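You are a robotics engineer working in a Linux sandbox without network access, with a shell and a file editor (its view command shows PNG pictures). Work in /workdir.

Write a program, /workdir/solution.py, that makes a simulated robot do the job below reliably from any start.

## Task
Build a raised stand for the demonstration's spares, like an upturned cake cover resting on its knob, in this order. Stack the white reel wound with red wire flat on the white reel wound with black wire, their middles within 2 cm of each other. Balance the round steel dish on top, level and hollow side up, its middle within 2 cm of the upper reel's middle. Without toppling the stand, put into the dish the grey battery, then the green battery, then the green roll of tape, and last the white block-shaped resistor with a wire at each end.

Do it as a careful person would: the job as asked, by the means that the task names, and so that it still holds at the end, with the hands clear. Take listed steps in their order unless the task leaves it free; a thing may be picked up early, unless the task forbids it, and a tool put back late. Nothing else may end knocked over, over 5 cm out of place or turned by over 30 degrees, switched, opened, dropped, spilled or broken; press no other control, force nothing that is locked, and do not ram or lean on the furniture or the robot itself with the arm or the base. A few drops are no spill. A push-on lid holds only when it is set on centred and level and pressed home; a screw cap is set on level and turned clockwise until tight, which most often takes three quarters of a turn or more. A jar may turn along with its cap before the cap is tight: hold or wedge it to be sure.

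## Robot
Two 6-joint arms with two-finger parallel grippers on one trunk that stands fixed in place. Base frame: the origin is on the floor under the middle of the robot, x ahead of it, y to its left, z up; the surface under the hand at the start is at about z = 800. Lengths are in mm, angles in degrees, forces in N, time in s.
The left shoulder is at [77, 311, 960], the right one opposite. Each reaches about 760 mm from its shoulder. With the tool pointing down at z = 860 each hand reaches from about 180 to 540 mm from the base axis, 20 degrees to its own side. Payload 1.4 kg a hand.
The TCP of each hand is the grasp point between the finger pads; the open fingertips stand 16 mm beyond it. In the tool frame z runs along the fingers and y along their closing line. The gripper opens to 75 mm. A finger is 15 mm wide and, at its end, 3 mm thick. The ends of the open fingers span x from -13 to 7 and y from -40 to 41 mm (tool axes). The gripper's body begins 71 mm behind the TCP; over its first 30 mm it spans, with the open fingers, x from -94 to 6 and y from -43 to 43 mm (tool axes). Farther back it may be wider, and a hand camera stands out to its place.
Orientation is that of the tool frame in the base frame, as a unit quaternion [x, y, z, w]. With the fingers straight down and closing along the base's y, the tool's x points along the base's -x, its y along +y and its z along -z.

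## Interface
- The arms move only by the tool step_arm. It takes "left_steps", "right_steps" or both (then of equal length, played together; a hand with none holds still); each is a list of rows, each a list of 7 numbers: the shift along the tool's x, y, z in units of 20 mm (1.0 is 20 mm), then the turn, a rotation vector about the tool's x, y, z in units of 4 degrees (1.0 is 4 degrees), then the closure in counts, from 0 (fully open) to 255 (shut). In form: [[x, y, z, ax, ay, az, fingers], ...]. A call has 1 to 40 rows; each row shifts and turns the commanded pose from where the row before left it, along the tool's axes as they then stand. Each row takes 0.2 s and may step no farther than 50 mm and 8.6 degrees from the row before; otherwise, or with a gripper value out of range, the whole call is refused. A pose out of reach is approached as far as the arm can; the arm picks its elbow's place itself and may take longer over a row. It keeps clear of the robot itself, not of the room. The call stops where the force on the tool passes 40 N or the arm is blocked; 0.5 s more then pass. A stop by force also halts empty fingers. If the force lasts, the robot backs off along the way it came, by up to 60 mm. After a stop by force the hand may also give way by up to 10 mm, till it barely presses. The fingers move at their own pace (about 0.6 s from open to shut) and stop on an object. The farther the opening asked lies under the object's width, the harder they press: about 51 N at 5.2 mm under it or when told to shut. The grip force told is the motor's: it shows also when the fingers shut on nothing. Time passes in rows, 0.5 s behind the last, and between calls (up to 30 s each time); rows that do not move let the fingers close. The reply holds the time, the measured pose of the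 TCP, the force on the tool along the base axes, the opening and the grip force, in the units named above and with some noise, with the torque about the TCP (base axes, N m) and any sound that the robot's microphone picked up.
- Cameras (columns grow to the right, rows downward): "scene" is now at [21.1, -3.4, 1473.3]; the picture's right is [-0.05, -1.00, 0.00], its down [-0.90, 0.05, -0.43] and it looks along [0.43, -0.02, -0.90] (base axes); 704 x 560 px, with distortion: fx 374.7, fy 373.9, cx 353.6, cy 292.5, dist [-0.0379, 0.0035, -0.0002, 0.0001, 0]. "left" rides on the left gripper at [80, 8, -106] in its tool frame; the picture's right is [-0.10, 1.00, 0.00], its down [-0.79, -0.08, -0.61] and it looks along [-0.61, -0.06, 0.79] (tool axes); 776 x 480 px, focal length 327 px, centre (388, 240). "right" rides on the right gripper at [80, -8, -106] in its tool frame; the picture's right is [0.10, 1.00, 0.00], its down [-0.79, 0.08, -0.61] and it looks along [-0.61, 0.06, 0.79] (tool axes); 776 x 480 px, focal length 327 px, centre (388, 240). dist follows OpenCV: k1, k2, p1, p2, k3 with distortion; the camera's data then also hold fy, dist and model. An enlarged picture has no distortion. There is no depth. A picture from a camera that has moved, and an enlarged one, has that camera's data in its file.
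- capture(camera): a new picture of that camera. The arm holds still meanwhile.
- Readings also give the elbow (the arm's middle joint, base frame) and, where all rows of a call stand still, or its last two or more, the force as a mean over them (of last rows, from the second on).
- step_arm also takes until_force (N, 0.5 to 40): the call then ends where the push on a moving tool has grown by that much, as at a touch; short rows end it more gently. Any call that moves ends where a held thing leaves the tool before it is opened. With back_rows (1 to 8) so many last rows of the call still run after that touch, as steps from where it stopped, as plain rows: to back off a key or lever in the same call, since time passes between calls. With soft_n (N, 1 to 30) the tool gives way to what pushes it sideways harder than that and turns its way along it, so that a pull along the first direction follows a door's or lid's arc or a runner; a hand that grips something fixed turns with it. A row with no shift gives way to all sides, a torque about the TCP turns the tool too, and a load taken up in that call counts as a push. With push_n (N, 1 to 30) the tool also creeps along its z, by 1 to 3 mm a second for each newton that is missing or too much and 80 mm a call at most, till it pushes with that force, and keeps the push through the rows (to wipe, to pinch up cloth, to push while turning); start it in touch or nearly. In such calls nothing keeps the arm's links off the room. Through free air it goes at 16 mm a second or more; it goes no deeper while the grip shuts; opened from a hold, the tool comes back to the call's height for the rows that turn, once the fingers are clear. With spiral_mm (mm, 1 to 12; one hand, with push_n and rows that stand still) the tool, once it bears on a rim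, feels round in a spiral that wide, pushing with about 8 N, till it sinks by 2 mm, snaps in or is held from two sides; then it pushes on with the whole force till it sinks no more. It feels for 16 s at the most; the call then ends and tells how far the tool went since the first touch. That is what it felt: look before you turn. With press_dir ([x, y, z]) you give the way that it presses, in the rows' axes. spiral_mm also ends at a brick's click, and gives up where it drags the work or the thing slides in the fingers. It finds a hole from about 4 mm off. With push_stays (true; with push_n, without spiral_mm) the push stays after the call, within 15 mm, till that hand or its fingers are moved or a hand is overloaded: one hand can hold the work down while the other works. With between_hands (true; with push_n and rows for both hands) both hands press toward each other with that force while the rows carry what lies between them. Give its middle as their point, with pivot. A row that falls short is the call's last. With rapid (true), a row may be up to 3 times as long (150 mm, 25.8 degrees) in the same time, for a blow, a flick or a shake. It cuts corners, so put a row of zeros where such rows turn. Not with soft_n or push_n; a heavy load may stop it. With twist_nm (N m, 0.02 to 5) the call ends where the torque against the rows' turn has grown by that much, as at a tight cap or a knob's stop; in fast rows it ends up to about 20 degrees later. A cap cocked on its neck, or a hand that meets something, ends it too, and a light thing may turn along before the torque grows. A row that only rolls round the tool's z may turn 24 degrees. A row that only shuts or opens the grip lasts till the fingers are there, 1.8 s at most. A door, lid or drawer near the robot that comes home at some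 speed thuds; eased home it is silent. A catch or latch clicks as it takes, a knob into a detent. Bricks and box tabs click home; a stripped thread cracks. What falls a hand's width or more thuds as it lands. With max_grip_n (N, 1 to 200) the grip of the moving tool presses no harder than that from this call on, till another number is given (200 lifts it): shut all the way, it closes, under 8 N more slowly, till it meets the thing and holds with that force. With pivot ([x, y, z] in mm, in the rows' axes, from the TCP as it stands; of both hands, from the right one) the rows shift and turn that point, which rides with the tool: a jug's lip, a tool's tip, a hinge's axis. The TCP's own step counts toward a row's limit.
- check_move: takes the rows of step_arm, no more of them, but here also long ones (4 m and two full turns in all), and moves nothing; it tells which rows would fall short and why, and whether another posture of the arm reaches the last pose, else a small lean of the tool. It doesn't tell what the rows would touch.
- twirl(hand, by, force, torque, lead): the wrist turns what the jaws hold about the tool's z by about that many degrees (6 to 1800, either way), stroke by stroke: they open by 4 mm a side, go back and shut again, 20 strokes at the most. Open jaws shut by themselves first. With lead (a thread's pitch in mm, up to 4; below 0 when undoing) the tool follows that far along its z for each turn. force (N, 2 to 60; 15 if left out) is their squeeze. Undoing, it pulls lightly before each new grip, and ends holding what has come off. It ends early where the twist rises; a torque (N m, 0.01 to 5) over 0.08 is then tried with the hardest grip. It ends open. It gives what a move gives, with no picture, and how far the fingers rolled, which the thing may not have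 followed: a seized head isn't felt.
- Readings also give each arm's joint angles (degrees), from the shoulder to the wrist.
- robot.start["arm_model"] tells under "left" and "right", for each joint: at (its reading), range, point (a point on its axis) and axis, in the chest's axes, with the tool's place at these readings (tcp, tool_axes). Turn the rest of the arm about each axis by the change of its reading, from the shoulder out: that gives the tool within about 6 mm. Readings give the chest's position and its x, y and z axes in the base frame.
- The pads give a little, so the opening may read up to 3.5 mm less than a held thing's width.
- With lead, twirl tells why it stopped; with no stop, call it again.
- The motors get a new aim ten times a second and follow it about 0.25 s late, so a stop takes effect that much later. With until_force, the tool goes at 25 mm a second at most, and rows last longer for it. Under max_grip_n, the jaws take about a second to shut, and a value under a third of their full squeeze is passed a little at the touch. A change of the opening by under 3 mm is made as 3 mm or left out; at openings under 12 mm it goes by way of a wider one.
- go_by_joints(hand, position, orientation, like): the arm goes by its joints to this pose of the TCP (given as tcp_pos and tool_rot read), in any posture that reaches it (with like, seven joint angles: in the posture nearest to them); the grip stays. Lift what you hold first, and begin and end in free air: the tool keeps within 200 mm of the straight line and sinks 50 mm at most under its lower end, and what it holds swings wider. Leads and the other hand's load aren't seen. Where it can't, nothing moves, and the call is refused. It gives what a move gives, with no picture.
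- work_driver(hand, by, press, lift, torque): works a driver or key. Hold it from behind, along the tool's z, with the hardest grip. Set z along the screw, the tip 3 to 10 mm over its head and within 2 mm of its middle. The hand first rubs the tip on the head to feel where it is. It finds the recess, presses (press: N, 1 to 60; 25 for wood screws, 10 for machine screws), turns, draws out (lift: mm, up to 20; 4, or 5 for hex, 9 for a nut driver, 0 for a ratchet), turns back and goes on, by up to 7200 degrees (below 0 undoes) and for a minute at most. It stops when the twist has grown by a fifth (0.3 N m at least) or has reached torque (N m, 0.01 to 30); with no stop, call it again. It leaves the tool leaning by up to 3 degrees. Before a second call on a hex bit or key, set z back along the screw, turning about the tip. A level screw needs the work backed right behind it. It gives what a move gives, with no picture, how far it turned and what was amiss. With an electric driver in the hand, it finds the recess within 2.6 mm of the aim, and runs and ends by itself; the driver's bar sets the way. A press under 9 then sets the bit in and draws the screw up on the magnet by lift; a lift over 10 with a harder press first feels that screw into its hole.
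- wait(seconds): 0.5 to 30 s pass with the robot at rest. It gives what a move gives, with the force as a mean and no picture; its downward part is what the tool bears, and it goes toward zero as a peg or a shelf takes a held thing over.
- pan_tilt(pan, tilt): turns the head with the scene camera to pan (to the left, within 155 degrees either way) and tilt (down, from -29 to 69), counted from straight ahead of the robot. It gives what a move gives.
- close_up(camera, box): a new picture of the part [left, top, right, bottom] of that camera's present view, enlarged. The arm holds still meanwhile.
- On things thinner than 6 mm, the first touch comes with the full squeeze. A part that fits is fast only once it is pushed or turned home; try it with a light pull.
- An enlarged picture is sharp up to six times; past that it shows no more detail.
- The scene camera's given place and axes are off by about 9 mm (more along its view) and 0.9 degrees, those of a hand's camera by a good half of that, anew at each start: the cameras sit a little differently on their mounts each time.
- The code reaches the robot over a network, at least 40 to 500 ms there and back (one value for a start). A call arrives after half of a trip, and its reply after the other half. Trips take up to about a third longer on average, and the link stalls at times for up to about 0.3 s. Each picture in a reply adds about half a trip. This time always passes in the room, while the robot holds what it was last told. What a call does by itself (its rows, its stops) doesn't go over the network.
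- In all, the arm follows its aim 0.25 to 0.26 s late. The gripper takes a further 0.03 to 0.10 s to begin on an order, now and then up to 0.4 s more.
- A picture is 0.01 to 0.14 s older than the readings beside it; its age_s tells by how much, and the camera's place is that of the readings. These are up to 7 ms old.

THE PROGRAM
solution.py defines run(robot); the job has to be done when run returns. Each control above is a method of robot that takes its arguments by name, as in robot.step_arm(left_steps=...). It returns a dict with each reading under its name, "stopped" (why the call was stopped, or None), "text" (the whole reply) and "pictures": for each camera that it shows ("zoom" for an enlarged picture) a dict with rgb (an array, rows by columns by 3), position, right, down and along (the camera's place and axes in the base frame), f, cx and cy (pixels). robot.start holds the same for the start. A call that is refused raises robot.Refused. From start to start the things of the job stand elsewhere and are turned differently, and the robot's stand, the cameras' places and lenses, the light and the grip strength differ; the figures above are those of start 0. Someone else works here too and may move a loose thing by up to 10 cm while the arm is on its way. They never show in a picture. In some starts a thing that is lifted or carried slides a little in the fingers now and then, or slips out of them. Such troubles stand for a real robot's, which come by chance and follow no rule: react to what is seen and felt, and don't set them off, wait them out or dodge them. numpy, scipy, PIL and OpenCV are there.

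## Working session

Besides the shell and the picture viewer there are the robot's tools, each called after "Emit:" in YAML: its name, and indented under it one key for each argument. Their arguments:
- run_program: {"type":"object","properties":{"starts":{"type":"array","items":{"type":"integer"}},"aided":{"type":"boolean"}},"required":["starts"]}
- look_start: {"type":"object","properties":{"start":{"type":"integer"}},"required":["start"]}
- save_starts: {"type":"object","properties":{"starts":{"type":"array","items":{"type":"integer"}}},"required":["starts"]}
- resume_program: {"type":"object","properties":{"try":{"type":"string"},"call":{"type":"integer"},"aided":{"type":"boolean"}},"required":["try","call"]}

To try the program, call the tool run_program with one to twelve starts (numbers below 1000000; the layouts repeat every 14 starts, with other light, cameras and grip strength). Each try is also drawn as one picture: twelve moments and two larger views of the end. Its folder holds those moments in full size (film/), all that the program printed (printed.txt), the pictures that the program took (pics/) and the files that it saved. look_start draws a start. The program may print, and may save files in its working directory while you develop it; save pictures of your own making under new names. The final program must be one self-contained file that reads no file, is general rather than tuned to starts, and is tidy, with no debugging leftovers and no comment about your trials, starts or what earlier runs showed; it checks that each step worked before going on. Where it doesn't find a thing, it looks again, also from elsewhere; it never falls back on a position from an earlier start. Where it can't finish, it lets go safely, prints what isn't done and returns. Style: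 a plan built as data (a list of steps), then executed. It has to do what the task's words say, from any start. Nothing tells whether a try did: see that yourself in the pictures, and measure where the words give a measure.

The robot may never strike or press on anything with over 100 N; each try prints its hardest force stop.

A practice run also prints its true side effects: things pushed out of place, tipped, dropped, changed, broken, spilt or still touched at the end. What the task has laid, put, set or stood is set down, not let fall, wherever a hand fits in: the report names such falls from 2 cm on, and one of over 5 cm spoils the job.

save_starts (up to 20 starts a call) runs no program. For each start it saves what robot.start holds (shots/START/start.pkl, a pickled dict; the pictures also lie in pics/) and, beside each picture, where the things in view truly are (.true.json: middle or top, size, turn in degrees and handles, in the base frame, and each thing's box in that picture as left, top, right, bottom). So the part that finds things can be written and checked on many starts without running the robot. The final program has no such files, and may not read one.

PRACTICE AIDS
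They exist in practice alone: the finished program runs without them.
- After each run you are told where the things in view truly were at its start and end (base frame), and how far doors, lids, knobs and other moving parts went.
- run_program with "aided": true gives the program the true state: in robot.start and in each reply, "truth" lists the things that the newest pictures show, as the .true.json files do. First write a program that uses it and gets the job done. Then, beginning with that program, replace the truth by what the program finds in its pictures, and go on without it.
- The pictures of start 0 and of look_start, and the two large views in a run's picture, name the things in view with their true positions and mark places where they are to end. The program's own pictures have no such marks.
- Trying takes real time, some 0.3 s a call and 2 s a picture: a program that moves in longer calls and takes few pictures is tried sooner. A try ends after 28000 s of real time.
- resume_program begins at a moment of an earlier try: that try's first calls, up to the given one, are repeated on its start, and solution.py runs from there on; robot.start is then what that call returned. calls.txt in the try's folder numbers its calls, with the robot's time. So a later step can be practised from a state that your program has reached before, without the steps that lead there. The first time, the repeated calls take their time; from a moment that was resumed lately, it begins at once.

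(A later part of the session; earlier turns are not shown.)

Emit:
run_program:
  starts: [15,19,6,7,8,9,11,12]
  aided: true

```text
start 15: the program ran to its end; ended at 506 s after 363 calls; force stops 0; side effects: none; picture: runs/012_start15/film.png
truly, at the start (base frame, mm): red reel of hook-up wire middle [471.0, 292.0, 812.0], turned -160.0 degrees; black reel of hook-up wire middle [430.0, -30.0, 812.0], turned -90.0 degrees; steel parts dish middle [457.0, 108.0, 821.0], turned 84.0 degrees; grey penlight cell middle [494.0, -283.0, 807.0], turned 80.0 degrees; green penlight cell middle [399.0, -391.0, 807.0], turned 100.0 degrees; insulating tape middle [498.0, -115.0, 809.0], turned 77.0 degrees; cement power resistor middle [376.0, -92.0, 804.0], turned -97.0 degrees; calculator clear key middle [591.0, -141.0, 816.0], slid to -0.0 (shut 0.0, open 2.0); calculator zero key middle [591.0, -164.0, 816.0], slid to -0.0 (shut 0.0, open 2.0); calculator equals key middle [591.0, -187.0, 816.0], slid to -0.0 (shut 0.0, open 2.0); calculator plus key middle [591.0, -210.0, 816.0], slid to -0.0 (shut 0.0, open 2.0); red supply lead middle [661.0, 338.0, 814.0]; calculator one key middle [614.0, -141.0, 816.0], slid to -0.0 (shut 0.0, open 2.0); calculator two key middle [614.0, -164.0, 816.0], slid to -0.0 (shut 0.0, open 2.0); calculator three key middle [614.0, -187.0, 816.0], slid to -0.0 (shut 0.0, open 2.0); calculator minus key middle [614.0, -210.0, 816.0], slid to -0.0 (shut 0.0, open 2.0)
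truly, at the end (base frame, mm): red reel of hook-up wire middle [431.0, -32.0, 836.0], turned -170.0 degrees; black reel of hook-up wire middle [430.0, -30.0, 812.0], turned -90.0 degrees; steel parts dish middle [431.0, -32.0, 869.0], turned 67.0 degrees; grey penlight cell middle [389.0, -8.0, 869.0], turned 66.0 degrees; green penlight cell middle [418.0, -20.0, 869.0], turned -113.0 degrees; insulating tape middle [456.0, -37.0, 871.0], turned 44.0 degrees; cement power resistor middle [417.0, -62.0, 866.0], turned 155.0 degrees
truly, parts that move: calculator clear key slides from 0 (shut) to 2 (open) mm: -0 at the start, -0 to -0 on the way, -0 at the end; calculator zero key slides from 0 (shut) to 2 (open) mm: -0 at the start, -0 to -0 on the way, -0 at the end; calculator equals key slides from 0 (shut) to 2 (open) mm: -0 at the start, -0 to -0 on the way, -0 at the end; calculator plus key slides from 0 (shut) to 2 (open) mm: -0 at the start, -0 to -0 on the way, -0 at the end; calculator one key slides from 0 (shut) to 2 (open) mm: -0 at the start, -0 to -0 on the way, -0 at the end; calculator two key slides from 0 (shut) to 2 (open) mm: -0 at the start, -0 to -0 on the way, -0 at the end; calculator three key slides from 0 (shut) to 2 (open) mm: -0 at the start, -0 to -0 on the way, -0 at the end; calculator minus key slides from 0 (shut) to 2 (open) mm: -0 at the start, -0 to -0 on the way, -0 at the end
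8.0, -70.0, 930.0] tilt 1 yaw 156.0 RELERR [ 0.7  0.1 -0.8]
[341 477s]   sight right dish fix [ 0.2 -0.2 -0.5 -0.1 -0.1 -0. ] [dish:0.9] load 0.92 d[-0.4  0.  -0.9  0.   0.   0. ] at [417.2 -56.9 904.2] tilt 0.4 | true [417.0, -64.0, 904.0] tilt 0 yaw 156.0 RELERR [0.7 0.  0.2]
[344 481s]   sight right dish fix [-0.1  0.   0.4 -0.1 -0.1 -0. ] [dish:1.0] load 0.91 d[-2.6  0.   3.   0.   0.   0. ] at [420.2 -58.4 885.6] tilt 0.5 | true [417.0, -64.0, 887.0] tilt 0 yaw 156.0 RELERR [ 3.3 -1.3 -1.4]
[347 484s]   sight right dish fix [ 0.2 -0.4  0.4 -0.  -0.2 -0.1] [dish:1.0] load 0.92 d[ 2.8  0.  -3.7  0.   0.   0. ] at [413.7 -56.4 879.4] tilt 0.4 | true [414.0, -64.0, 879.0] tilt 0 yaw 156.0 RELERR [-0.   0.3  0.4]
[354 494s]   grip right (16,) 16.1 moved [-0.   0.1 -0. ] | true [417.0, -62.0, 866.0] tilt 0 yaw 155.0
[363 503s] SURVEY 0.6s
[363 503s]   map resistor [421.6 -56.9 866.5] yaw 156 tilt 0.0 | true [417.0, -62.0, 866.0] tilt 0 yaw 155.0
The stand is built and the spares are in the dish.
dish | true [431.0, -32.0, 869.0] tilt 0 yaw 67.0
red reel | true [431.0, -32.0, 836.0] tilt 0 yaw -170.0
black reel | true [430.0, -30.0, 812.0] tilt 0 yaw -90.0
tape | true [456.0, -37.0, 871.0] tilt 0 yaw 44.0
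green battery | true [418.0, -20.0, 869.0] tilt 9 yaw -113.0
resistor | true [417.0, -62.0, 866.0] tilt 0 yaw 155.0
grey battery | true [389.0, -8.0, 869.0] tilt 81 yaw 66.0
                                                                                                                                                                                                                                                                                                                                                                                                                                                                                                                                                                                                                                                                                                                                                                                                                                                                                                                                                                                                                                                                                                                                            
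.

start 19: the program ran to its end; ended at 400 s after 304 calls; force stops 0; side effects: none; picture: runs/012_start19/film.png
truly, at the start (base frame, mm): red reel of hook-up wire middle [412.0, 273.0, 812.0], turned 156.0 degrees; black reel of hook-up wire middle [406.0, -65.0, 812.0], turned -134.0 degrees; steel parts dish middle [420.0, 118.0, 821.0], turned -91.0 degrees; grey penlight cell middle [357.0, -271.0, 807.0], turned 27.0 degrees; green penlight cell middle [299.0, -341.0, 807.0], turned -83.0 degrees; insulating tape middle [448.0, -178.0, 809.0], turned -120.0 degrees; cement power resistor middle [335.0, -180.0, 804.0], turned -115.0 degrees; calculator equals key middle [541.0, -187.0, 816.0], slid to -0.0 (shut 0.0, open 2.0); calculator zero key middle [541.0, -164.0, 816.0], slid to -0.0 (shut 0.0, open 2.0); calculator plus key middle [541.0, -210.0, 816.0], slid to -0.0 (shut 0.0, open 2.0); calculator clear key middle [541.0, -141.0, 816.0], slid to -0.0 (shut 0.0, open 2.0); calculator three key middle [564.0, -187.0, 816.0], slid to -0.0 (shut 0.0, open 2.0); calculator two key middle [564.0, -164.0, 816.0], slid to -0.0 (shut 0.0, open 2.0); calculator minus key middle [564.0, -210.0, 816.0], slid to -0.0 (shut 0.0, open 2.0); calculator one key middle [564.0, -141.0, 816.0], slid to -0.0 (shut 0.0, open 2.0); calculator six key middle [586.0, -187.0, 816.0], slid to -0.0 (shut 0.0, open 2.0)
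truly, at the end (base frame, mm): black reel of hook-up wire middle [406.0, -65.0, 812.0], turned -134.0 degrees; steel parts dish middle [410.0, -66.0, 869.0], turned -111.0 degrees; grey penlight cell middle [377.0, -40.0, 869.0], turned 63.0 degrees; green penlight cell middle [397.0, -50.0, 869.0], turned 60.0 degrees; insulating tape middle [437.0, -73.0, 871.0], turned 137.0 degrees; cement power resistor middle [394.0, -98.0, 866.0], turned 152.0 degrees; red meter lead plug middle [606.0, -413.0, 840.0], turned -90.0 degrees; red meter lead middle [619.0, -592.0, 806.0]; black meter lead plug middle [606.0, -387.0, 840.0], turned -90.0 degrees; black meter lead middle [626.0, -594.0, 806.0]
truly, parts that move: calculator equals key slides from 0 (shut) to 2 (open) mm: -0 at the start, -0 to -0 on the way, -0 at the end; calculator zero key slides from 0 (shut) to 2 (open) mm: -0 at the start, -0 to -0 on the way, -0 at the end; calculator plus key slides from 0 (shut) to 2 (open) mm: -0 at the start, -0 to -0 on the way, -0 at the end; calculator clear key slides from 0 (shut) to 2 (open) mm: -0 at the start, -0 to -0 on the way, -0 at the end; calculator three key slides from 0 (shut) to 2 (open) mm: -0 at the start, -0 to -0 on the way, -0 at the end; calculator two key slides from 0 (shut) to 2 (open) mm: -0 at the start, -0 to -0 on the way, -0 at the end; calculator minus key slides from 0 (shut) to 2 (open) mm: -0 at the start, -0 to -0 on the way, -0 at the end; calculator one key slides from 0 (shut) to 2 (open) mm: -0 at the start, -0 to -0 on the way, -0 at the end
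.0, 929.0] tilt 1 yaw 153.0 RELERR [ 0.5 -0.3 -0.4]
[287 380s]   sight right dish fix [ 0.2  0.2 -0.   0.  -0.   0. ] [dish:1.0] load 0.85 d[ 0.2  0.  -0.7  0.   0.   0. ] at [ 390.8 -101.8  906.5] tilt 0.1 | true [394.0, -97.0, 906.0] tilt 1 yaw 152.0 RELERR [0.5 0.5 0.5]
[290 383s]   sight right dish fix [ 0.2 -0.3 -0.1  0.1  0.  -0.1] [dish:1.0] load 0.82 d[0.2 0.  0.4 0.  0.  0. ] at [ 391.  -102.2  886.7] tilt 0.1 | true [395.0, -97.0, 887.0] tilt 1 yaw 152.0 RELERR [ 0.2 -0.2 -0.3]
[293 386s]   sight right dish fix [ 0.2 -0.2 -0.1 -0.1 -0.  -0. ] [dish:0.9] load 0.85 d[-0.4  0.   0.2  0.   0.   0. ] at [ 389.8 -103.1  874.8] tilt 0.2 | true [394.0, -98.0, 875.0] tilt 1 yaw 152.0 RELERR [ 0.4 -0.3 -0.2]
[295 389s]   grip right (16,) 15.9 moved [-1.2 -0.5 -1.6] | true [394.0, -98.0, 866.0] tilt 0 yaw 152.0
[304 397s] SURVEY 0.6s
[304 397s]   map resistor [ 393.4 -104.2  866.5] yaw 152 tilt 0.0 | true [394.0, -98.0, 866.0] tilt 0 yaw 152.0
The stand is built and the spares are in the dish.
dish | true [410.0, -66.0, 869.0] tilt 0 yaw -111.0
red reel | true [407.0, -66.0, 836.0] tilt 0 yaw 108.0
black reel | true [406.0, -65.0, 812.0] tilt 0 yaw -134.0
tape | true [437.0, -73.0, 871.0] tilt 0 yaw 137.0
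green battery | true [397.0, -50.0, 869.0] tilt 4 yaw 60.0
resistor | true [394.0, -98.0, 866.0] tilt 0 yaw 152.0
grey battery | true [377.0, -40.0, 869.0] tilt 27 yaw 63.0
                                                                                                                                                                                                                                                                                                                                                                                                                                                                                                                                                                                                                                                                                                                                                                                                                                                                                                                                                                                                                                                                                                                                            
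.

start 6: the program ran to its end; ended at 396 s after 307 calls; force stops 0; side effects: none; picture: runs/012_start6/film.png
truly, at the start (base frame, mm): red reel of hook-up wire middle [390.0, 227.0, 812.0], turned -80.0 degrees; black reel of hook-up wire middle [387.0, -94.0, 812.0], turned -129.0 degrees; steel parts dish middle [413.0, 63.0, 821.0], turned -42.0 degrees; grey penlight cell middle [376.0, -397.0, 807.0], turned -150.0 degrees; green penlight cell middle [449.0, -382.0, 807.0], turned -60.0 degrees; insulating tape middle [445.0, -206.0, 809.0], turned -4.0 degrees; cement power resistor middle [342.0, -198.0, 804.0], turned 5.0 degrees; calculator clear key middle [591.0, -191.0, 816.0], slid to -0.0 (shut 0.0, open 2.0); calculator zero key middle [591.0, -214.0, 816.0], slid to -0.0 (shut 0.0, open 2.0); calculator equals key middle [591.0, -237.0, 816.0], slid to -0.0 (shut 0.0, open 2.0); calculator plus key middle [591.0, -260.0, 816.0], slid to -0.0 (shut 0.0, open 2.0); calculator one key middle [614.0, -191.0, 816.0], slid to -0.0 (shut 0.0, open 2.0); calculator two key middle [614.0, -214.0, 816.0], slid to -0.0 (shut 0.0, open 2.0); calculator three key middle [614.0, -237.0, 816.0], slid to -0.0 (shut 0.0, open 2.0); calculator minus key middle [614.0, -260.0, 816.0], slid to -0.0 (shut 0.0, open 2.0); red supply lead middle [661.0, 288.0, 814.0]
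truly, at the end (base frame, mm): red reel of hook-up wire middle [387.0, -97.0, 836.0], turned 121.0 degrees; black reel of hook-up wire middle [387.0, -94.0, 812.0], turned -129.0 degrees; steel parts dish middle [388.0, -97.0, 869.0], turned -55.0 degrees; grey penlight cell middle [395.0, -138.0, 869.0], turned -177.0 degrees; green penlight cell middle [397.0, -112.0, 869.0], turned 3.0 degrees; insulating tape middle [394.0, -71.0, 871.0], turned -45.0 degrees; cement power resistor middle [353.0, -99.0, 866.0], turned 86.0 degrees
truly, parts that move: calculator clear key slides from 0 (shut) to 2 (open) mm: -0 at the start, -0 to -0 on the way, -0 at the end; calculator zero key slides from 0 (shut) to 2 (open) mm: -0 at the start, -0 to -0 on the way, -0 at the end; calculator equals key slides from 0 (shut) to 2 (open) mm: -0 at the start, -0 to -0 on the way, -0 at the end; calculator plus key slides from 0 (shut) to 2 (open) mm: -0 at the start, -0 to -0 on the way, -0 at the end; calculator one key slides from 0 (shut) to 2 (open) mm: -0 at the start, -0 to -0 on the way, -0 at the end; calculator two key slides from 0 (shut) to 2 (open) mm: -0 at the start, -0 to -0 on the way, -0 at the end; calculator three key slides from 0 (shut) to 2 (open) mm: -0 at the start, -0 to -0 on the way, -0 at the end; calculator minus key slides from 0 (shut) to 2 (open) mm: -0 at the start, -0 to -0 on the way, -0 at the end
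| true [351.0, -97.0, 927.0] tilt 2 yaw 92.0 RELERR [-0.5  0.4 -0.9]
[286 370s]   sight right dish fix [-0.3  0.6 -0.1 -0.2  0.2  0. ] [dish:0.9] load 0.90 d[ 0.5  0.  -0.2  0.   0.   0. ] at [338.9 -98.2 905.6] tilt 0.5 | true [353.0, -98.0, 906.0] tilt 1 yaw 93.0 RELERR [-0.6  0.4 -0.4]
[292 376s]   sight right dish fix [-0.  -0.3 -0.5 -0.1  0.1 -0. ] [dish:0.9] load 0.94 d[-0.5  0.   0.2  0.   0.   0. ] at [338.9 -99.1 884.1] tilt 0.3 | true [353.0, -100.0, 885.0] tilt 0 yaw 92.0 RELERR [-0.5  1.3 -0.9]
[295 379s]   sight right dish fix [ 0.4  0.1 -0.1  0.  -0.3 -0. ] [dish:1.0] load 0.91 d[0. 0. 0. 0. 0. 0.] at [339.1 -99.  875.9] tilt 0.4 | true [353.0, -100.0, 877.0] tilt 0 yaw 92.0 RELERR [-0.3  1.5 -1.1]
[298 383s]   grip right (16,) 16.0 moved [-0.  -0.5 -0.1] | true [353.0, -99.0, 866.0] tilt 0 yaw 86.0
[307 394s] SURVEY 0.6s
[307 394s]   map resistor [343.6 -99.4 866.5] yaw 86 tilt 0.0 | true [353.0, -99.0, 866.0] tilt 0 yaw 86.0
The stand is built and the spares are in the dish.
dish | true [388.0, -97.0, 869.0] tilt 0 yaw -55.0
red reel | true [387.0, -97.0, 836.0] tilt 0 yaw 121.0
black reel | true [387.0, -94.0, 812.0] tilt 0 yaw -129.0
tape | true [394.0, -71.0, 871.0] tilt 0 yaw -45.0
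green battery | true [397.0, -112.0, 869.0] tilt 27 yaw 3.0
resistor | true [353.0, -99.0, 866.0] tilt 0 yaw 86.0
grey battery | true [395.0, -138.0, 869.0] tilt 27 yaw -177.0
                                                                                                                                                                                                                                                                                                                                                                                                                                                                                                                                                                                                                                                                                                                                                                                                                                                                                                                                                                                                                                                                                                                                            
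.

start 7: the program ran to its end; ended at 357 s after 306 calls; force stops 0; side effects: none; picture: runs/012_start7/film.png
truly, at the start (base frame, mm): red reel of hook-up wire middle [474.0, 319.0, 812.0], turned 56.0 degrees; black reel of hook-up wire middle [391.0, 14.0, 812.0], turned -93.0 degrees; steel parts dish middle [415.0, 149.0, 821.0], turned 85.0 degrees; grey penlight cell middle [340.0, -241.0, 807.0], turned 123.0 degrees; green penlight cell middle [402.0, -278.0, 807.0], turned 91.0 degrees; insulating tape middle [494.0, -130.0, 809.0], turned 154.0 degrees; cement power resistor middle [343.0, -102.0, 804.0], turned -35.0 degrees; calculator plus key middle [591.0, -209.0, 816.0], slid to -0.0 (shut 0.0, open 2.0); calculator equals key middle [591.0, -186.0, 816.0], slid to -0.0 (shut 0.0, open 2.0); calculator minus key middle [614.0, -209.0, 816.0], slid to -0.0 (shut 0.0, open 2.0); calculator zero key middle [591.0, -163.0, 816.0], slid to -0.0 (shut 0.0, open 2.0); calculator three key middle [614.0, -186.0, 816.0], slid to -0.0 (shut 0.0, open 2.0); calculator clear key middle [591.0, -140.0, 816.0], slid to -0.0 (shut 0.0, open 2.0); calculator times key middle [636.0, -209.0, 816.0], slid to -0.0 (shut 0.0, open 2.0); calculator two key middle [614.0, -163.0, 816.0], slid to -0.0 (shut 0.0, open 2.0); calculator six key middle [636.0, -186.0, 816.0], slid to -0.0 (shut 0.0, open 2.0)
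truly, at the end (base frame, mm): steel parts dish middle [392.0, 11.0, 869.0], turned 65.0 degrees; grey penlight cell middle [408.0, -31.0, 869.0], turned -166.0 degrees; green penlight cell middle [403.0, -2.0, 869.0], turned 14.0 degrees; insulating tape middle [391.0, 39.0, 871.0], turned -139.0 degrees; cement power resistor middle [357.0, 5.0, 866.0], turned -81.0 degrees
truly, parts that move: calculator plus key slides from 0 (shut) to 2 (open) mm: -0 at the start, -0 to -0 on the way, -0 at the end; calculator equals key slides from 0 (shut) to 2 (open) mm: -0 at the start, -0 to -0 on the way, -0 at the end; calculator minus key slides from 0 (shut) to 2 (open) mm: -0 at the start, -0 to -0 on the way, -0 at the end; calculator zero key slides from 0 (shut) to 2 (open) mm: -0 at the start, -0 to -0 on the way, -0 at the end; calculator three key slides from 0 (shut) to 2 (open) mm: -0 at the start, -0 to -0 on the way, -0 at the end; calculator clear key slides from 0 (shut) to 2 (open) mm: -0 at the start, -0 to -0 on the way, -0 at the end; calculator times key slides from 0 (shut) to 2 (open) mm: -0 at the start, -0 to -0 on the way, -0 at the end; calculator two key slides from 0 (shut) to 2 (open) mm: -0 at the start, -0 to -0 on the way, -0 at the end
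   0.   0. ] at [363.1   8.8 928.5] tilt 0.9 | true [357.0, 12.0, 931.0] tilt 1 yaw -76.0 RELERR [ 1.  -1.9 -2.5]
[287 335s]   sight left dish fix [0.  0.1 0.  0.1 0.  0. ] [dish:1.0] load 0.98 d[0. 0. 0. 0. 0. 0.] at [362.8   1.8 905.7] tilt 0.4 | true [357.0, 5.0, 908.0] tilt 0 yaw -77.0 RELERR [ 0.8 -1.9 -2.3]
[290 338s]   sight left dish fix [-0.1 -0.1 -0.   0.1 -0.1 -0. ] [dish:0.9] load 0.97 d[0.8 0.  0.8 0.  0.  0. ] at [362.4   1.3 885.2] tilt 0.1 | true [357.0, 3.0, 887.0] tilt 0 yaw -77.0 RELERR [ 0.2 -0.7 -1.8]
[292 339s]   sight left dish fix [-0.5 -0.2  0.5  0.2  0.3 -0. ] [dish:0.7] load 0.97 d[0. 0. 0. 0. 0. 0.] at [361.8   2.4 876.1] tilt 0.3 | true [356.0, 4.0, 878.0] tilt 0 yaw -77.0 RELERR [ 0.7 -1.4 -1.9]
[297 345s]   grip left (16,) 16.0 moved [-0.5  0.4  0.9] | true [357.0, 5.0, 866.0] tilt 0 yaw -81.0
[306 356s] SURVEY 0.6s
[306 356s]   map resistor [366.3   4.2 866.5] yaw 98 tilt 0.0 | true [357.0, 5.0, 866.0] tilt 0 yaw -81.0
The stand is built and the spares are in the dish.
dish | true [392.0, 11.0, 869.0] tilt 0 yaw 65.0
red reel | true [393.0, 12.0, 836.0] tilt 0 yaw 29.0
black reel | true [392.0, 13.0, 812.0] tilt 0 yaw -93.0
tape | true [391.0, 39.0, 871.0] tilt 0 yaw -139.0
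green battery | true [403.0, -2.0, 869.0] tilt 9 yaw 14.0
resistor | true [357.0, 5.0, 866.0] tilt 0 yaw -81.0
grey battery | true [408.0, -31.0, 869.0] tilt 44 yaw -166.0
                                                                                                                                                                                                                                                                                                                                                                                                                                                                                                                                                                                                                                                                                                                                                                                                                                                                                                                                                                                                                                                                                                                                            
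.

start 8: the program ran to its end; ended at 368 s after 326 calls; force stops 0; side effects: none; picture: runs/012_start8/film.png
truly, at the start (base frame, mm): red reel of hook-up wire middle [397.0, 263.0, 812.0], turned 53.0 degrees; black reel of hook-up wire middle [402.0, -25.0, 812.0], turned 178.0 degrees; steel parts dish middle [453.0, 128.0, 821.0], turned 99.0 degrees; grey penlight cell middle [401.0, -228.0, 807.0], turned 163.0 degrees; green penlight cell middle [430.0, -302.0, 807.0], turned 87.0 degrees; insulating tape middle [510.0, -157.0, 809.0], turned -126.0 degrees; cement power resistor middle [338.0, -102.0, 804.0], turned -108.0 degrees; calculator clear key middle [591.0, -141.0, 816.0], slid to -0.0 (shut 0.0, open 2.0); calculator zero key middle [591.0, -164.0, 816.0], slid to -0.0 (shut 0.0, open 2.0); calculator equals key middle [591.0, -187.0, 816.0], slid to -0.0 (shut 0.0, open 2.0); calculator plus key middle [591.0, -210.0, 816.0], slid to -0.0 (shut 0.0, open 2.0); red supply lead middle [661.0, 338.0, 814.0]; calculator one key middle [614.0, -141.0, 816.0], slid to -0.0 (shut 0.0, open 2.0); calculator two key middle [614.0, -164.0, 816.0], slid to -0.0 (shut 0.0, open 2.0); calculator three key middle [614.0, -187.0, 816.0], slid to -0.0 (shut 0.0, open 2.0); calculator minus key middle [614.0, -210.0, 816.0], slid to -0.0 (shut 0.0, open 2.0)
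truly, at the end (base frame, mm): red reel of hook-up wire middle [402.0, -28.0, 836.0], turned -61.0 degrees; black reel of hook-up wire middle [402.0, -25.0, 812.0], turned 178.0 degrees; steel parts dish middle [401.0, -27.0, 869.0], turned 79.0 degrees; grey penlight cell middle [414.0, -69.0, 869.0], turned -172.0 degrees; green penlight cell middle [412.0, -41.0, 869.0], turned 8.0 degrees; insulating tape middle [405.0, -1.0, 871.0], turned -60.0 degrees; cement power resistor middle [366.0, -33.0, 866.0], turned -83.0 degrees
truly, parts that move: calculator clear key slides from 0 (shut) to 2 (open) mm: -0 at the start, -0 to -0 on the way, -0 at the end; calculator zero key slides from 0 (shut) to 2 (open) mm: -0 at the start, -0 to -0 on the way, -0 at the end; calculator equals key slides from 0 (shut) to 2 (open) mm: -0 at the start, -0 to -0 on the way, -0 at the end; calculator plus key slides from 0 (shut) to 2 (open) mm: -0 at the start, -0 to -0 on the way, -0 at the end; calculator one key slides from 0 (shut) to 2 (open) mm: -0 at the start, -0 to -0 on the way, -0 at the end; calculator two key slides from 0 (shut) to 2 (open) mm: -0 at the start, -0 to -0 on the way, -0 at the end; calculator three key slides from 0 (shut) to 2 (open) mm: -0 at the start, -0 to -0 on the way, -0 at the end; calculator minus key slides from 0 (shut) to 2 (open) mm: -0 at the start, -0 to -0 on the way, -0 at the end
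.0, -45.0, 930.0] tilt 1 yaw -83.0 RELERR [-0.6  0.5  0.2]
[301 340s]   sight right dish fix [-0.5  0.1 -0.1  0.  -0.   0.1] [dish:0.9] load 0.92 d[-2.5  0.   1.9  0.   0.   0. ] at [364.5 -35.1 903.4] tilt 0.1 | true [366.0, -31.0, 905.0] tilt 1 yaw -83.0 RELERR [-1.3  3.3 -1.6]
[304 343s]   sight right dish fix [-0.2  0.3 -0.2  0.2 -0.1  0.1] [dish:0.9] load 0.92 d[ 2.5  0.  -1.9  0.   0.   0. ] at [365.9 -41.  885.6] tilt 0.2 | true [366.0, -34.0, 886.0] tilt 1 yaw -83.0 RELERR [-0.4  0.6 -0.4]
[310 348s]   sight right dish fix [ 0.7 -0.2 -0.6  0.  -0.1 -0.1] [dish:0.9] load 0.90 d[-1.7  0.   1.1  0.   0.   0. ] at [366.1 -37.3 874. ] tilt 0.3 | true [367.0, -33.0, 875.0] tilt 1 yaw -83.0 RELERR [-0.5  2.8 -1. ]
[317 356s]   grip right (16,) 15.9 moved [-0.1  0.4  0.2] | true [366.0, -33.0, 866.0] tilt 0 yaw -83.0
[326 367s] SURVEY 0.6s
[326 367s]   map resistor [364.7 -41.  866.5] yaw 96 tilt 0.0 | true [366.0, -33.0, 866.0] tilt 0 yaw -83.0
The stand is built and the spares are in the dish.
dish | true [401.0, -27.0, 869.0] tilt 0 yaw 79.0
red reel | true [402.0, -28.0, 836.0] tilt 0 yaw -61.0
black reel | true [402.0, -25.0, 812.0] tilt 0 yaw 178.0
tape | true [405.0, -1.0, 871.0] tilt 0 yaw -60.0
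green battery | true [412.0, -41.0, 869.0] tilt 9 yaw 8.0
resistor | true [366.0, -33.0, 866.0] tilt 0 yaw -83.0
grey battery | true [414.0, -69.0, 869.0] tilt 27 yaw -172.0
                                                                                                                                                                                                                                                                                                                                                                                                                                                                                                                                                                                                                                                                                                                                                                                                                                                                                                                                                                                                                                                                                                                                            
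.

start 9: the program ran to its end; ended at 343 s after 288 calls; force stops 0; side effects: none; picture: runs/012_start9/film.png
truly, at the start (base frame, mm): red reel of hook-up wire middle [454.0, 329.0, 812.0], turned -145.0 degrees; black reel of hook-up wire middle [459.0, -34.0, 812.0], turned 71.0 degrees; steel parts dish middle [401.0, 130.0, 821.0], turned 173.0 degrees; grey penlight cell middle [477.0, -233.0, 807.0], turned -128.0 degrees; green penlight cell middle [412.0, -223.0, 807.0], turned -145.0 degrees; insulating tape middle [491.0, -148.0, 809.0], turned 174.0 degrees; cement power resistor middle [344.0, -145.0, 804.0], turned -35.0 degrees; calculator clear key middle [591.0, -140.0, 816.0], slid to -0.0 (shut 0.0, open 2.0); calculator zero key middle [591.0, -163.0, 816.0], slid to -0.0 (shut 0.0, open 2.0); calculator equals key middle [591.0, -186.0, 816.0], slid to -0.0 (shut 0.0, open 2.0); calculator plus key middle [591.0, -209.0, 816.0], slid to -0.0 (shut 0.0, open 2.0); calculator one key middle [614.0, -140.0, 816.0], slid to -0.0 (shut 0.0, open 2.0); calculator two key middle [614.0, -163.0, 816.0], slid to -0.0 (shut 0.0, open 2.0); calculator three key middle [614.0, -186.0, 816.0], slid to -0.0 (shut 0.0, open 2.0); calculator minus key middle [614.0, -209.0, 816.0], slid to -0.0 (shut 0.0, open 2.0); red lead alligator clip middle [638.0, 123.0, 803.0], turned -104.0 degrees
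truly, at the end (base frame, mm): black reel of hook-up wire middle [459.0, -34.0, 812.0], turned 71.0 degrees; steel parts dish middle [463.0, -37.0, 869.0], turned 150.0 degrees; grey penlight cell middle [422.0, -10.0, 869.0], turned -122.0 degrees; green penlight cell middle [450.0, -24.0, 869.0], turned -116.0 degrees; insulating tape middle [488.0, -44.0, 871.0], turned 75.0 degrees; cement power resistor middle [442.0, -63.0, 866.0], turned -31.0 degrees
truly, parts that move: calculator clear key slides from 0 (shut) to 2 (open) mm: -0 at the start, -0 to -0 on the way, -0 at the end; calculator zero key slides from 0 (shut) to 2 (open) mm: -0 at the start, -0 to -0 on the way, -0 at the end; calculator equals key slides from 0 (shut) to 2 (open) mm: -0 at the start, -0 to -0 on the way, -0 at the end; calculator plus key slides from 0 (shut) to 2 (open) mm: -0 at the start, -0 to -0 on the way, -0 at the end; calculator one key slides from 0 (shut) to 2 (open) mm: -0 at the start, -0 to -0 on the way, -0 at the end; calculator two key slides from 0 (shut) to 2 (open) mm: -0 at the start, -0 to -0 on the way, -0 at the end; calculator three key slides from 0 (shut) to 2 (open) mm: -0 at the start, -0 to -0 on the way, -0 at the end; calculator minus key slides from 0 (shut) to 2 (open) mm: -0 at the start, -0 to -0 on the way, -0 at the end
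.0, -68.0, 929.0] tilt 0 yaw -32.0 RELERR [ 1.8 -0.9 -2.2]
[272 326s]   sight left dish fix [ 0.1 -0.   0.1  0.1 -0.2 -0. ] [dish:1.0] load 0.92 d[ 0.2  0.  -0.7  0.   0.   0. ] at [447.8 -54.7 907.3] tilt 0.5 | true [442.0, -66.0, 909.0] tilt 1 yaw -32.0 RELERR [ 1.7 -1.1 -1.7]
[275 328s]   sight left dish fix [ 0.4  0.2  0.2  0.2 -0.1  0. ] [dish:0.7] load 0.90 d[-1.6  0.   1.2  0.   0.   0. ] at [451.6 -55.3 886. ] tilt 0.4 | true [444.0, -65.0, 887.0] tilt 0 yaw -32.0 RELERR [ 3.9 -2.8 -1. ]
[277 330s]   sight left dish fix [-0.  -0.  -0.2  0.   0.1 -0. ] [dish:0.7] load 0.91 d[-0.2  0.   0.7  0.   0.   0. ] at [449.3 -54.8 873.5] tilt 0.5 | true [442.0, -65.0, 875.0] tilt 1 yaw -32.0 RELERR [ 3.7 -2.4 -1.5]
[279 333s]   grip left (16,) 16.0 moved [-0.6  0.5  1.2] | true [442.0, -63.0, 866.0] tilt 0 yaw -31.0
[288 342s] SURVEY 0.6s
[288 342s]   map resistor [445.8 -50.6 866.5] yaw 152 tilt 0.0 | true [442.0, -63.0, 866.0] tilt 0 yaw -31.0
The stand is built and the spares are in the dish.
dish | true [463.0, -37.0, 869.0] tilt 0 yaw 150.0
red reel | true [462.0, -37.0, 836.0] tilt 0 yaw 171.0
black reel | true [459.0, -34.0, 812.0] tilt 0 yaw 71.0
tape | true [488.0, -44.0, 871.0] tilt 0 yaw 75.0
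green battery | true [450.0, -24.0, 869.0] tilt 9 yaw -116.0
resistor | true [442.0, -63.0, 866.0] tilt 0 yaw -31.0
grey battery | true [422.0, -10.0, 869.0] tilt 46 yaw -122.0
                                                                                                                                                                                                                                                                                                                                                                                                                                                                                                                                                                                                                                                                                                                                                                                                                                                                                                                                                                                                                                                                                                                                            
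.

start 11: the program ran to its end; ended at 641 s after 458 calls; force stops 0; side effects: none; picture: runs/012_start11/film.png
truly, at the start (base frame, mm): red reel of hook-up wire middle [427.0, 309.0, 812.0], turned -129.0 degrees; black reel of hook-up wire middle [388.0, 3.0, 812.0], turned 2.0 degrees; steel parts dish middle [404.0, 134.0, 821.0], turned -169.0 degrees; grey penlight cell middle [476.0, -353.0, 807.0], turned 107.0 degrees; green penlight cell middle [333.0, -252.0, 807.0], turned -59.0 degrees; insulating tape middle [532.0, -52.0, 809.0], turned -158.0 degrees; cement power resistor middle [349.0, -134.0, 804.0], turned 41.0 degrees; calculator plus key middle [591.0, -210.0, 816.0], slid to -0.0 (shut 0.0, open 2.0); calculator equals key middle [591.0, -187.0, 816.0], slid to -0.0 (shut 0.0, open 2.0); calculator minus key middle [614.0, -210.0, 816.0], slid to -0.0 (shut 0.0, open 2.0); calculator zero key middle [591.0, -164.0, 816.0], slid to -0.0 (shut 0.0, open 2.0); calculator three key middle [614.0, -187.0, 816.0], slid to -0.0 (shut 0.0, open 2.0); calculator clear key middle [591.0, -141.0, 816.0], slid to -0.0 (shut 0.0, open 2.0); calculator times key middle [636.0, -210.0, 816.0], slid to -0.0 (shut 0.0, open 2.0); calculator two key middle [614.0, -164.0, 816.0], slid to -0.0 (shut 0.0, open 2.0); calculator six key middle [636.0, -187.0, 816.0], slid to -0.0 (shut 0.0, open 2.0)
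truly, at the end (base frame, mm): black reel of hook-up wire middle [369.0, 25.0, 812.0], turned 7.0 degrees; steel parts dish middle [405.0, 1.0, 839.0], turned -172.0 degrees; grey penlight cell middle [438.0, -19.0, 818.0], turned -93.0 degrees; green penlight cell middle [452.0, 5.0, 817.0], turned 89.0 degrees; insulating tape middle [533.0, -50.0, 809.0], turned -154.0 degrees; cement power resistor middle [349.0, -134.0, 804.0], turned 41.0 degrees
truly, parts that move: calculator plus key slides from 0 (shut) to 2 (open) mm: -0 at the start, -0 to -0 on the way, -0 at the end; calculator equals key slides from 0 (shut) to 2 (open) mm: -0 at the start, -0 to -0 on the way, -0 at the end; calculator minus key slides from 0 (shut) to 2 (open) mm: -0 at the start, -0 to -0 on the way, -0 at the end; calculator zero key slides from 0 (shut) to 2 (open) mm: -0 at the start, -0 to -0 on the way, -0 at the end; calculator three key slides from 0 (shut) to 2 (open) mm: -0 at the start, -0 to -0 on the way, -0 at the end; calculator clear key slides from 0 (shut) to 2 (open) mm: -0 at the start, -0 to -0 on the way, -0 at the end; calculator times key slides from 0 (shut) to 2 (open) mm: -0 at the start, -0 to -0 on the way, -0 at the end; calculator two key slides from 0 (shut) to 2 (open) mm: -0 at the start, -0 to -0 on the way, -0 at the end
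n battery'}
[422 594s]   sight left None fix [ 1.5 -0.  -0.7  0.1 -0.1  0.3] [resis:1.0 tape:1.0]
[425 597s]   sight left None fix [-1.3 -0.4  0.8 -0.2  0.1 -0.3] [tape:1.0]
[428 602s]   sight left None fix [0. 0. 0. 0. 0. 0.] []
[431 606s]   sight left None fix [0. 0. 0. 0. 0. 0.] []
[436 616s]   sight right None fix [-11.    5.9  -6.3   0.7   2.5   1.5] [resis:0.7 tape:0.7]
[439 620s]   sight right None fix [ 6.2 -2.8  4.9  0.1 -1.1 -1.2] [resis:1.0 tape:1.0]
[442 625s]   sight right None fix [ 0.1 -7.6  1.1 -1.3 -0.3 -0.3] [resis:1.0 tape:1.0]
[445 629s]   sight right None fix [0. 0. 0. 0. 0. 0.] []
Trying to put the red reel on the black reel: the red reel is nowhere to be seen
[458 634s] SURVEY 4.6s
[458 634s]   MISSING {'red reel', 'dish', 'black reel', 'grey battery', 'green battery'}
Not done: put the red reel on the black reel; put the dish on the red reel; put the grey battery into the dish; put the green battery into the dish; put the tape into the dish; put the resistor into the dish
dish | true [405.0, 1.0, 839.0] tilt 29 yaw -172.0
red reel | true [180.0, -23.0, 58.0] tilt 0 yaw -164.0
black reel | true [369.0, 25.0, 812.0] tilt 0 yaw 7.0
tape | true [533.0, -50.0, 809.0] tilt 0 yaw -154.0
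green battery | true [452.0, 5.0, 817.0] tilt 105 yaw 89.0
resistor | true [349.0, -134.0, 804.0] tilt 0 yaw 41.0
grey battery | true [438.0, -19.0, 818.0] tilt 38 yaw -93.0
                                                                                                                                                                                                                                                                                                                                                                                                                                                                                                                                                                                                                                                                                                                                                                                                                                                                                                                                                                                                                                                                                                                                            
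.

start 12: the program ran to its end; ended at 328 s after 267 calls; force stops 0; side effects: none; picture: runs/012_start12/film.png
truly, at the start (base frame, mm): red reel of hook-up wire middle [381.0, 271.0, 812.0], turned -151.0 degrees; black reel of hook-up wire middle [366.0, -50.0, 812.0], turned -59.0 degrees; steel parts dish middle [401.0, 120.0, 821.0], turned -173.0 degrees; green penlight cell middle [374.0, -180.0, 807.0], turned 46.0 degrees; insulating tape middle [479.0, -246.0, 809.0], turned -75.0 degrees; cement power resistor middle [323.0, -259.0, 804.0], turned 58.0 degrees; calculator clear key middle [591.0, -191.0, 816.0], slid to -0.0 (shut 0.0, open 2.0); calculator zero key middle [591.0, -214.0, 816.0], slid to -0.0 (shut 0.0, open 2.0); calculator equals key middle [591.0, -237.0, 816.0], slid to -0.0 (shut 0.0, open 2.0); calculator plus key middle [591.0, -260.0, 816.0], slid to -0.0 (shut 0.0, open 2.0); calculator one key middle [614.0, -191.0, 816.0], slid to -0.0 (shut 0.0, open 2.0); calculator two key middle [614.0, -214.0, 816.0], slid to -0.0 (shut 0.0, open 2.0); calculator three key middle [614.0, -237.0, 816.0], slid to -0.0 (shut 0.0, open 2.0); calculator minus key middle [614.0, -260.0, 816.0], slid to -0.0 (shut 0.0, open 2.0); calculator four key middle [636.0, -191.0, 816.0], slid to -0.0 (shut 0.0, open 2.0); pen click button middle [591.0, 1.0, 804.0], slid to -0.0 (shut 0.0, open 6.0)
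truly, at the end (base frame, mm): red reel of hook-up wire middle [368.0, -54.0, 836.0], turned -120.0 degrees; black reel of hook-up wire middle [366.0, -50.0, 812.0], turned -59.0 degrees; steel parts dish middle [368.0, -56.0, 869.0], turned 165.0 degrees; grey penlight cell middle [325.0, -32.0, 869.0], turned 66.0 degrees; green penlight cell middle [355.0, -40.0, 869.0], turned 67.0 degrees; insulating tape middle [393.0, -62.0, 871.0], turned -95.0 degrees; cement power resistor middle [353.0, -90.0, 866.0], turned -22.0 degrees
truly, parts that move: calculator clear key slides from 0 (shut) to 2 (open) mm: -0 at the start, -0 to -0 on the way, -0 at the end; calculator zero key slides from 0 (shut) to 2 (open) mm: -0 at the start, -0 to -0 on the way, -0 at the end; calculator equals key slides from 0 (shut) to 2 (open) mm: -0 at the start, -0 to -0 on the way, -0 at the end; calculator plus key slides from 0 (shut) to 2 (open) mm: -0 at the start, -0 to -0 on the way, -0 at the end; calculator one key slides from 0 (shut) to 2 (open) mm: -0 at the start, -0 to -0 on the way, -0 at the end; calculator two key slides from 0 (shut) to 2 (open) mm: -0 at the start, -0 to -0 on the way, -0 at the end; calculator three key slides from 0 (shut) to 2 (open) mm: -0 at the start, -0 to -0 on the way, -0 at the end; calculator minus key slides from 0 (shut) to 2 (open) mm: -0 at the start, -0 to -0 on the way, -0 at the end
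true [347.0, -85.0, 928.0] tilt 2 yaw -23.0 RELERR [ 0.7 -0.7 -0.9]
[250 310s]   sight right dish fix [-0.1  0.4  0.3 -0.  -0.4  0.1] [dish:0.9] load 0.95 d[-0.4  0.  -0.9  0.   0.   0. ] at [364.7 -88.7 907.3] tilt 0.8 | true [353.0, -87.0, 907.0] tilt 1 yaw -23.0 RELERR [ 0.8 -0.   0.3]
[253 313s]   sight right dish fix [ 0.   0.   0.4  0.3  0.2 -0.1] [dish:0.8] load 0.91 d[0. 0. 0. 0. 0. 0.] at [365.4 -90.2 885.8] tilt 0.3 | true [354.0, -88.0, 885.0] tilt 1 yaw -23.0 RELERR [ 1.1 -0.9  0.8]
[256 316s]   sight right dish fix [ 0.3 -0.5 -0.1 -0.1  0.1 -0. ] [dish:0.8] load 0.95 d[-0.3  0.   0.7  0.   0.   0. ] at [364.5 -90.4 874.7] tilt 0.4 | true [354.0, -89.0, 875.0] tilt 1 yaw -23.0 RELERR [ 0.9 -0.7 -0.3]
[258 319s]   grip right (16,) 16.0 moved [-0.  -0.1 -0.2] | true [354.0, -89.0, 866.0] tilt 0 yaw -22.0
[267 327s] SURVEY 0.6s
[267 327s]   map resistor [363.4 -91.  866.5] yaw 159 tilt 0.0 | true [353.0, -90.0, 866.0] tilt 0 yaw -22.0
The stand is built and the spares are in the dish.
dish | true [368.0, -56.0, 869.0] tilt 0 yaw 165.0
red reel | true [368.0, -54.0, 836.0] tilt 0 yaw -120.0
black reel | true [366.0, -50.0, 812.0] tilt 0 yaw -59.0
tape | true [393.0, -62.0, 871.0] tilt 0 yaw -95.0
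green battery | true [355.0, -40.0, 869.0] tilt 9 yaw 67.0
resistor | true [353.0, -90.0, 866.0] tilt 0 yaw -22.0
grey battery | true [325.0, -32.0, 869.0] tilt 78 yaw 66.0
                                                                                                                                                                                                                                                                                                                                                                                                                                                                                                                                                                                                                                                                                                                                                                                                                                                                                                                                                                                                                                                                                                                                            
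.
```

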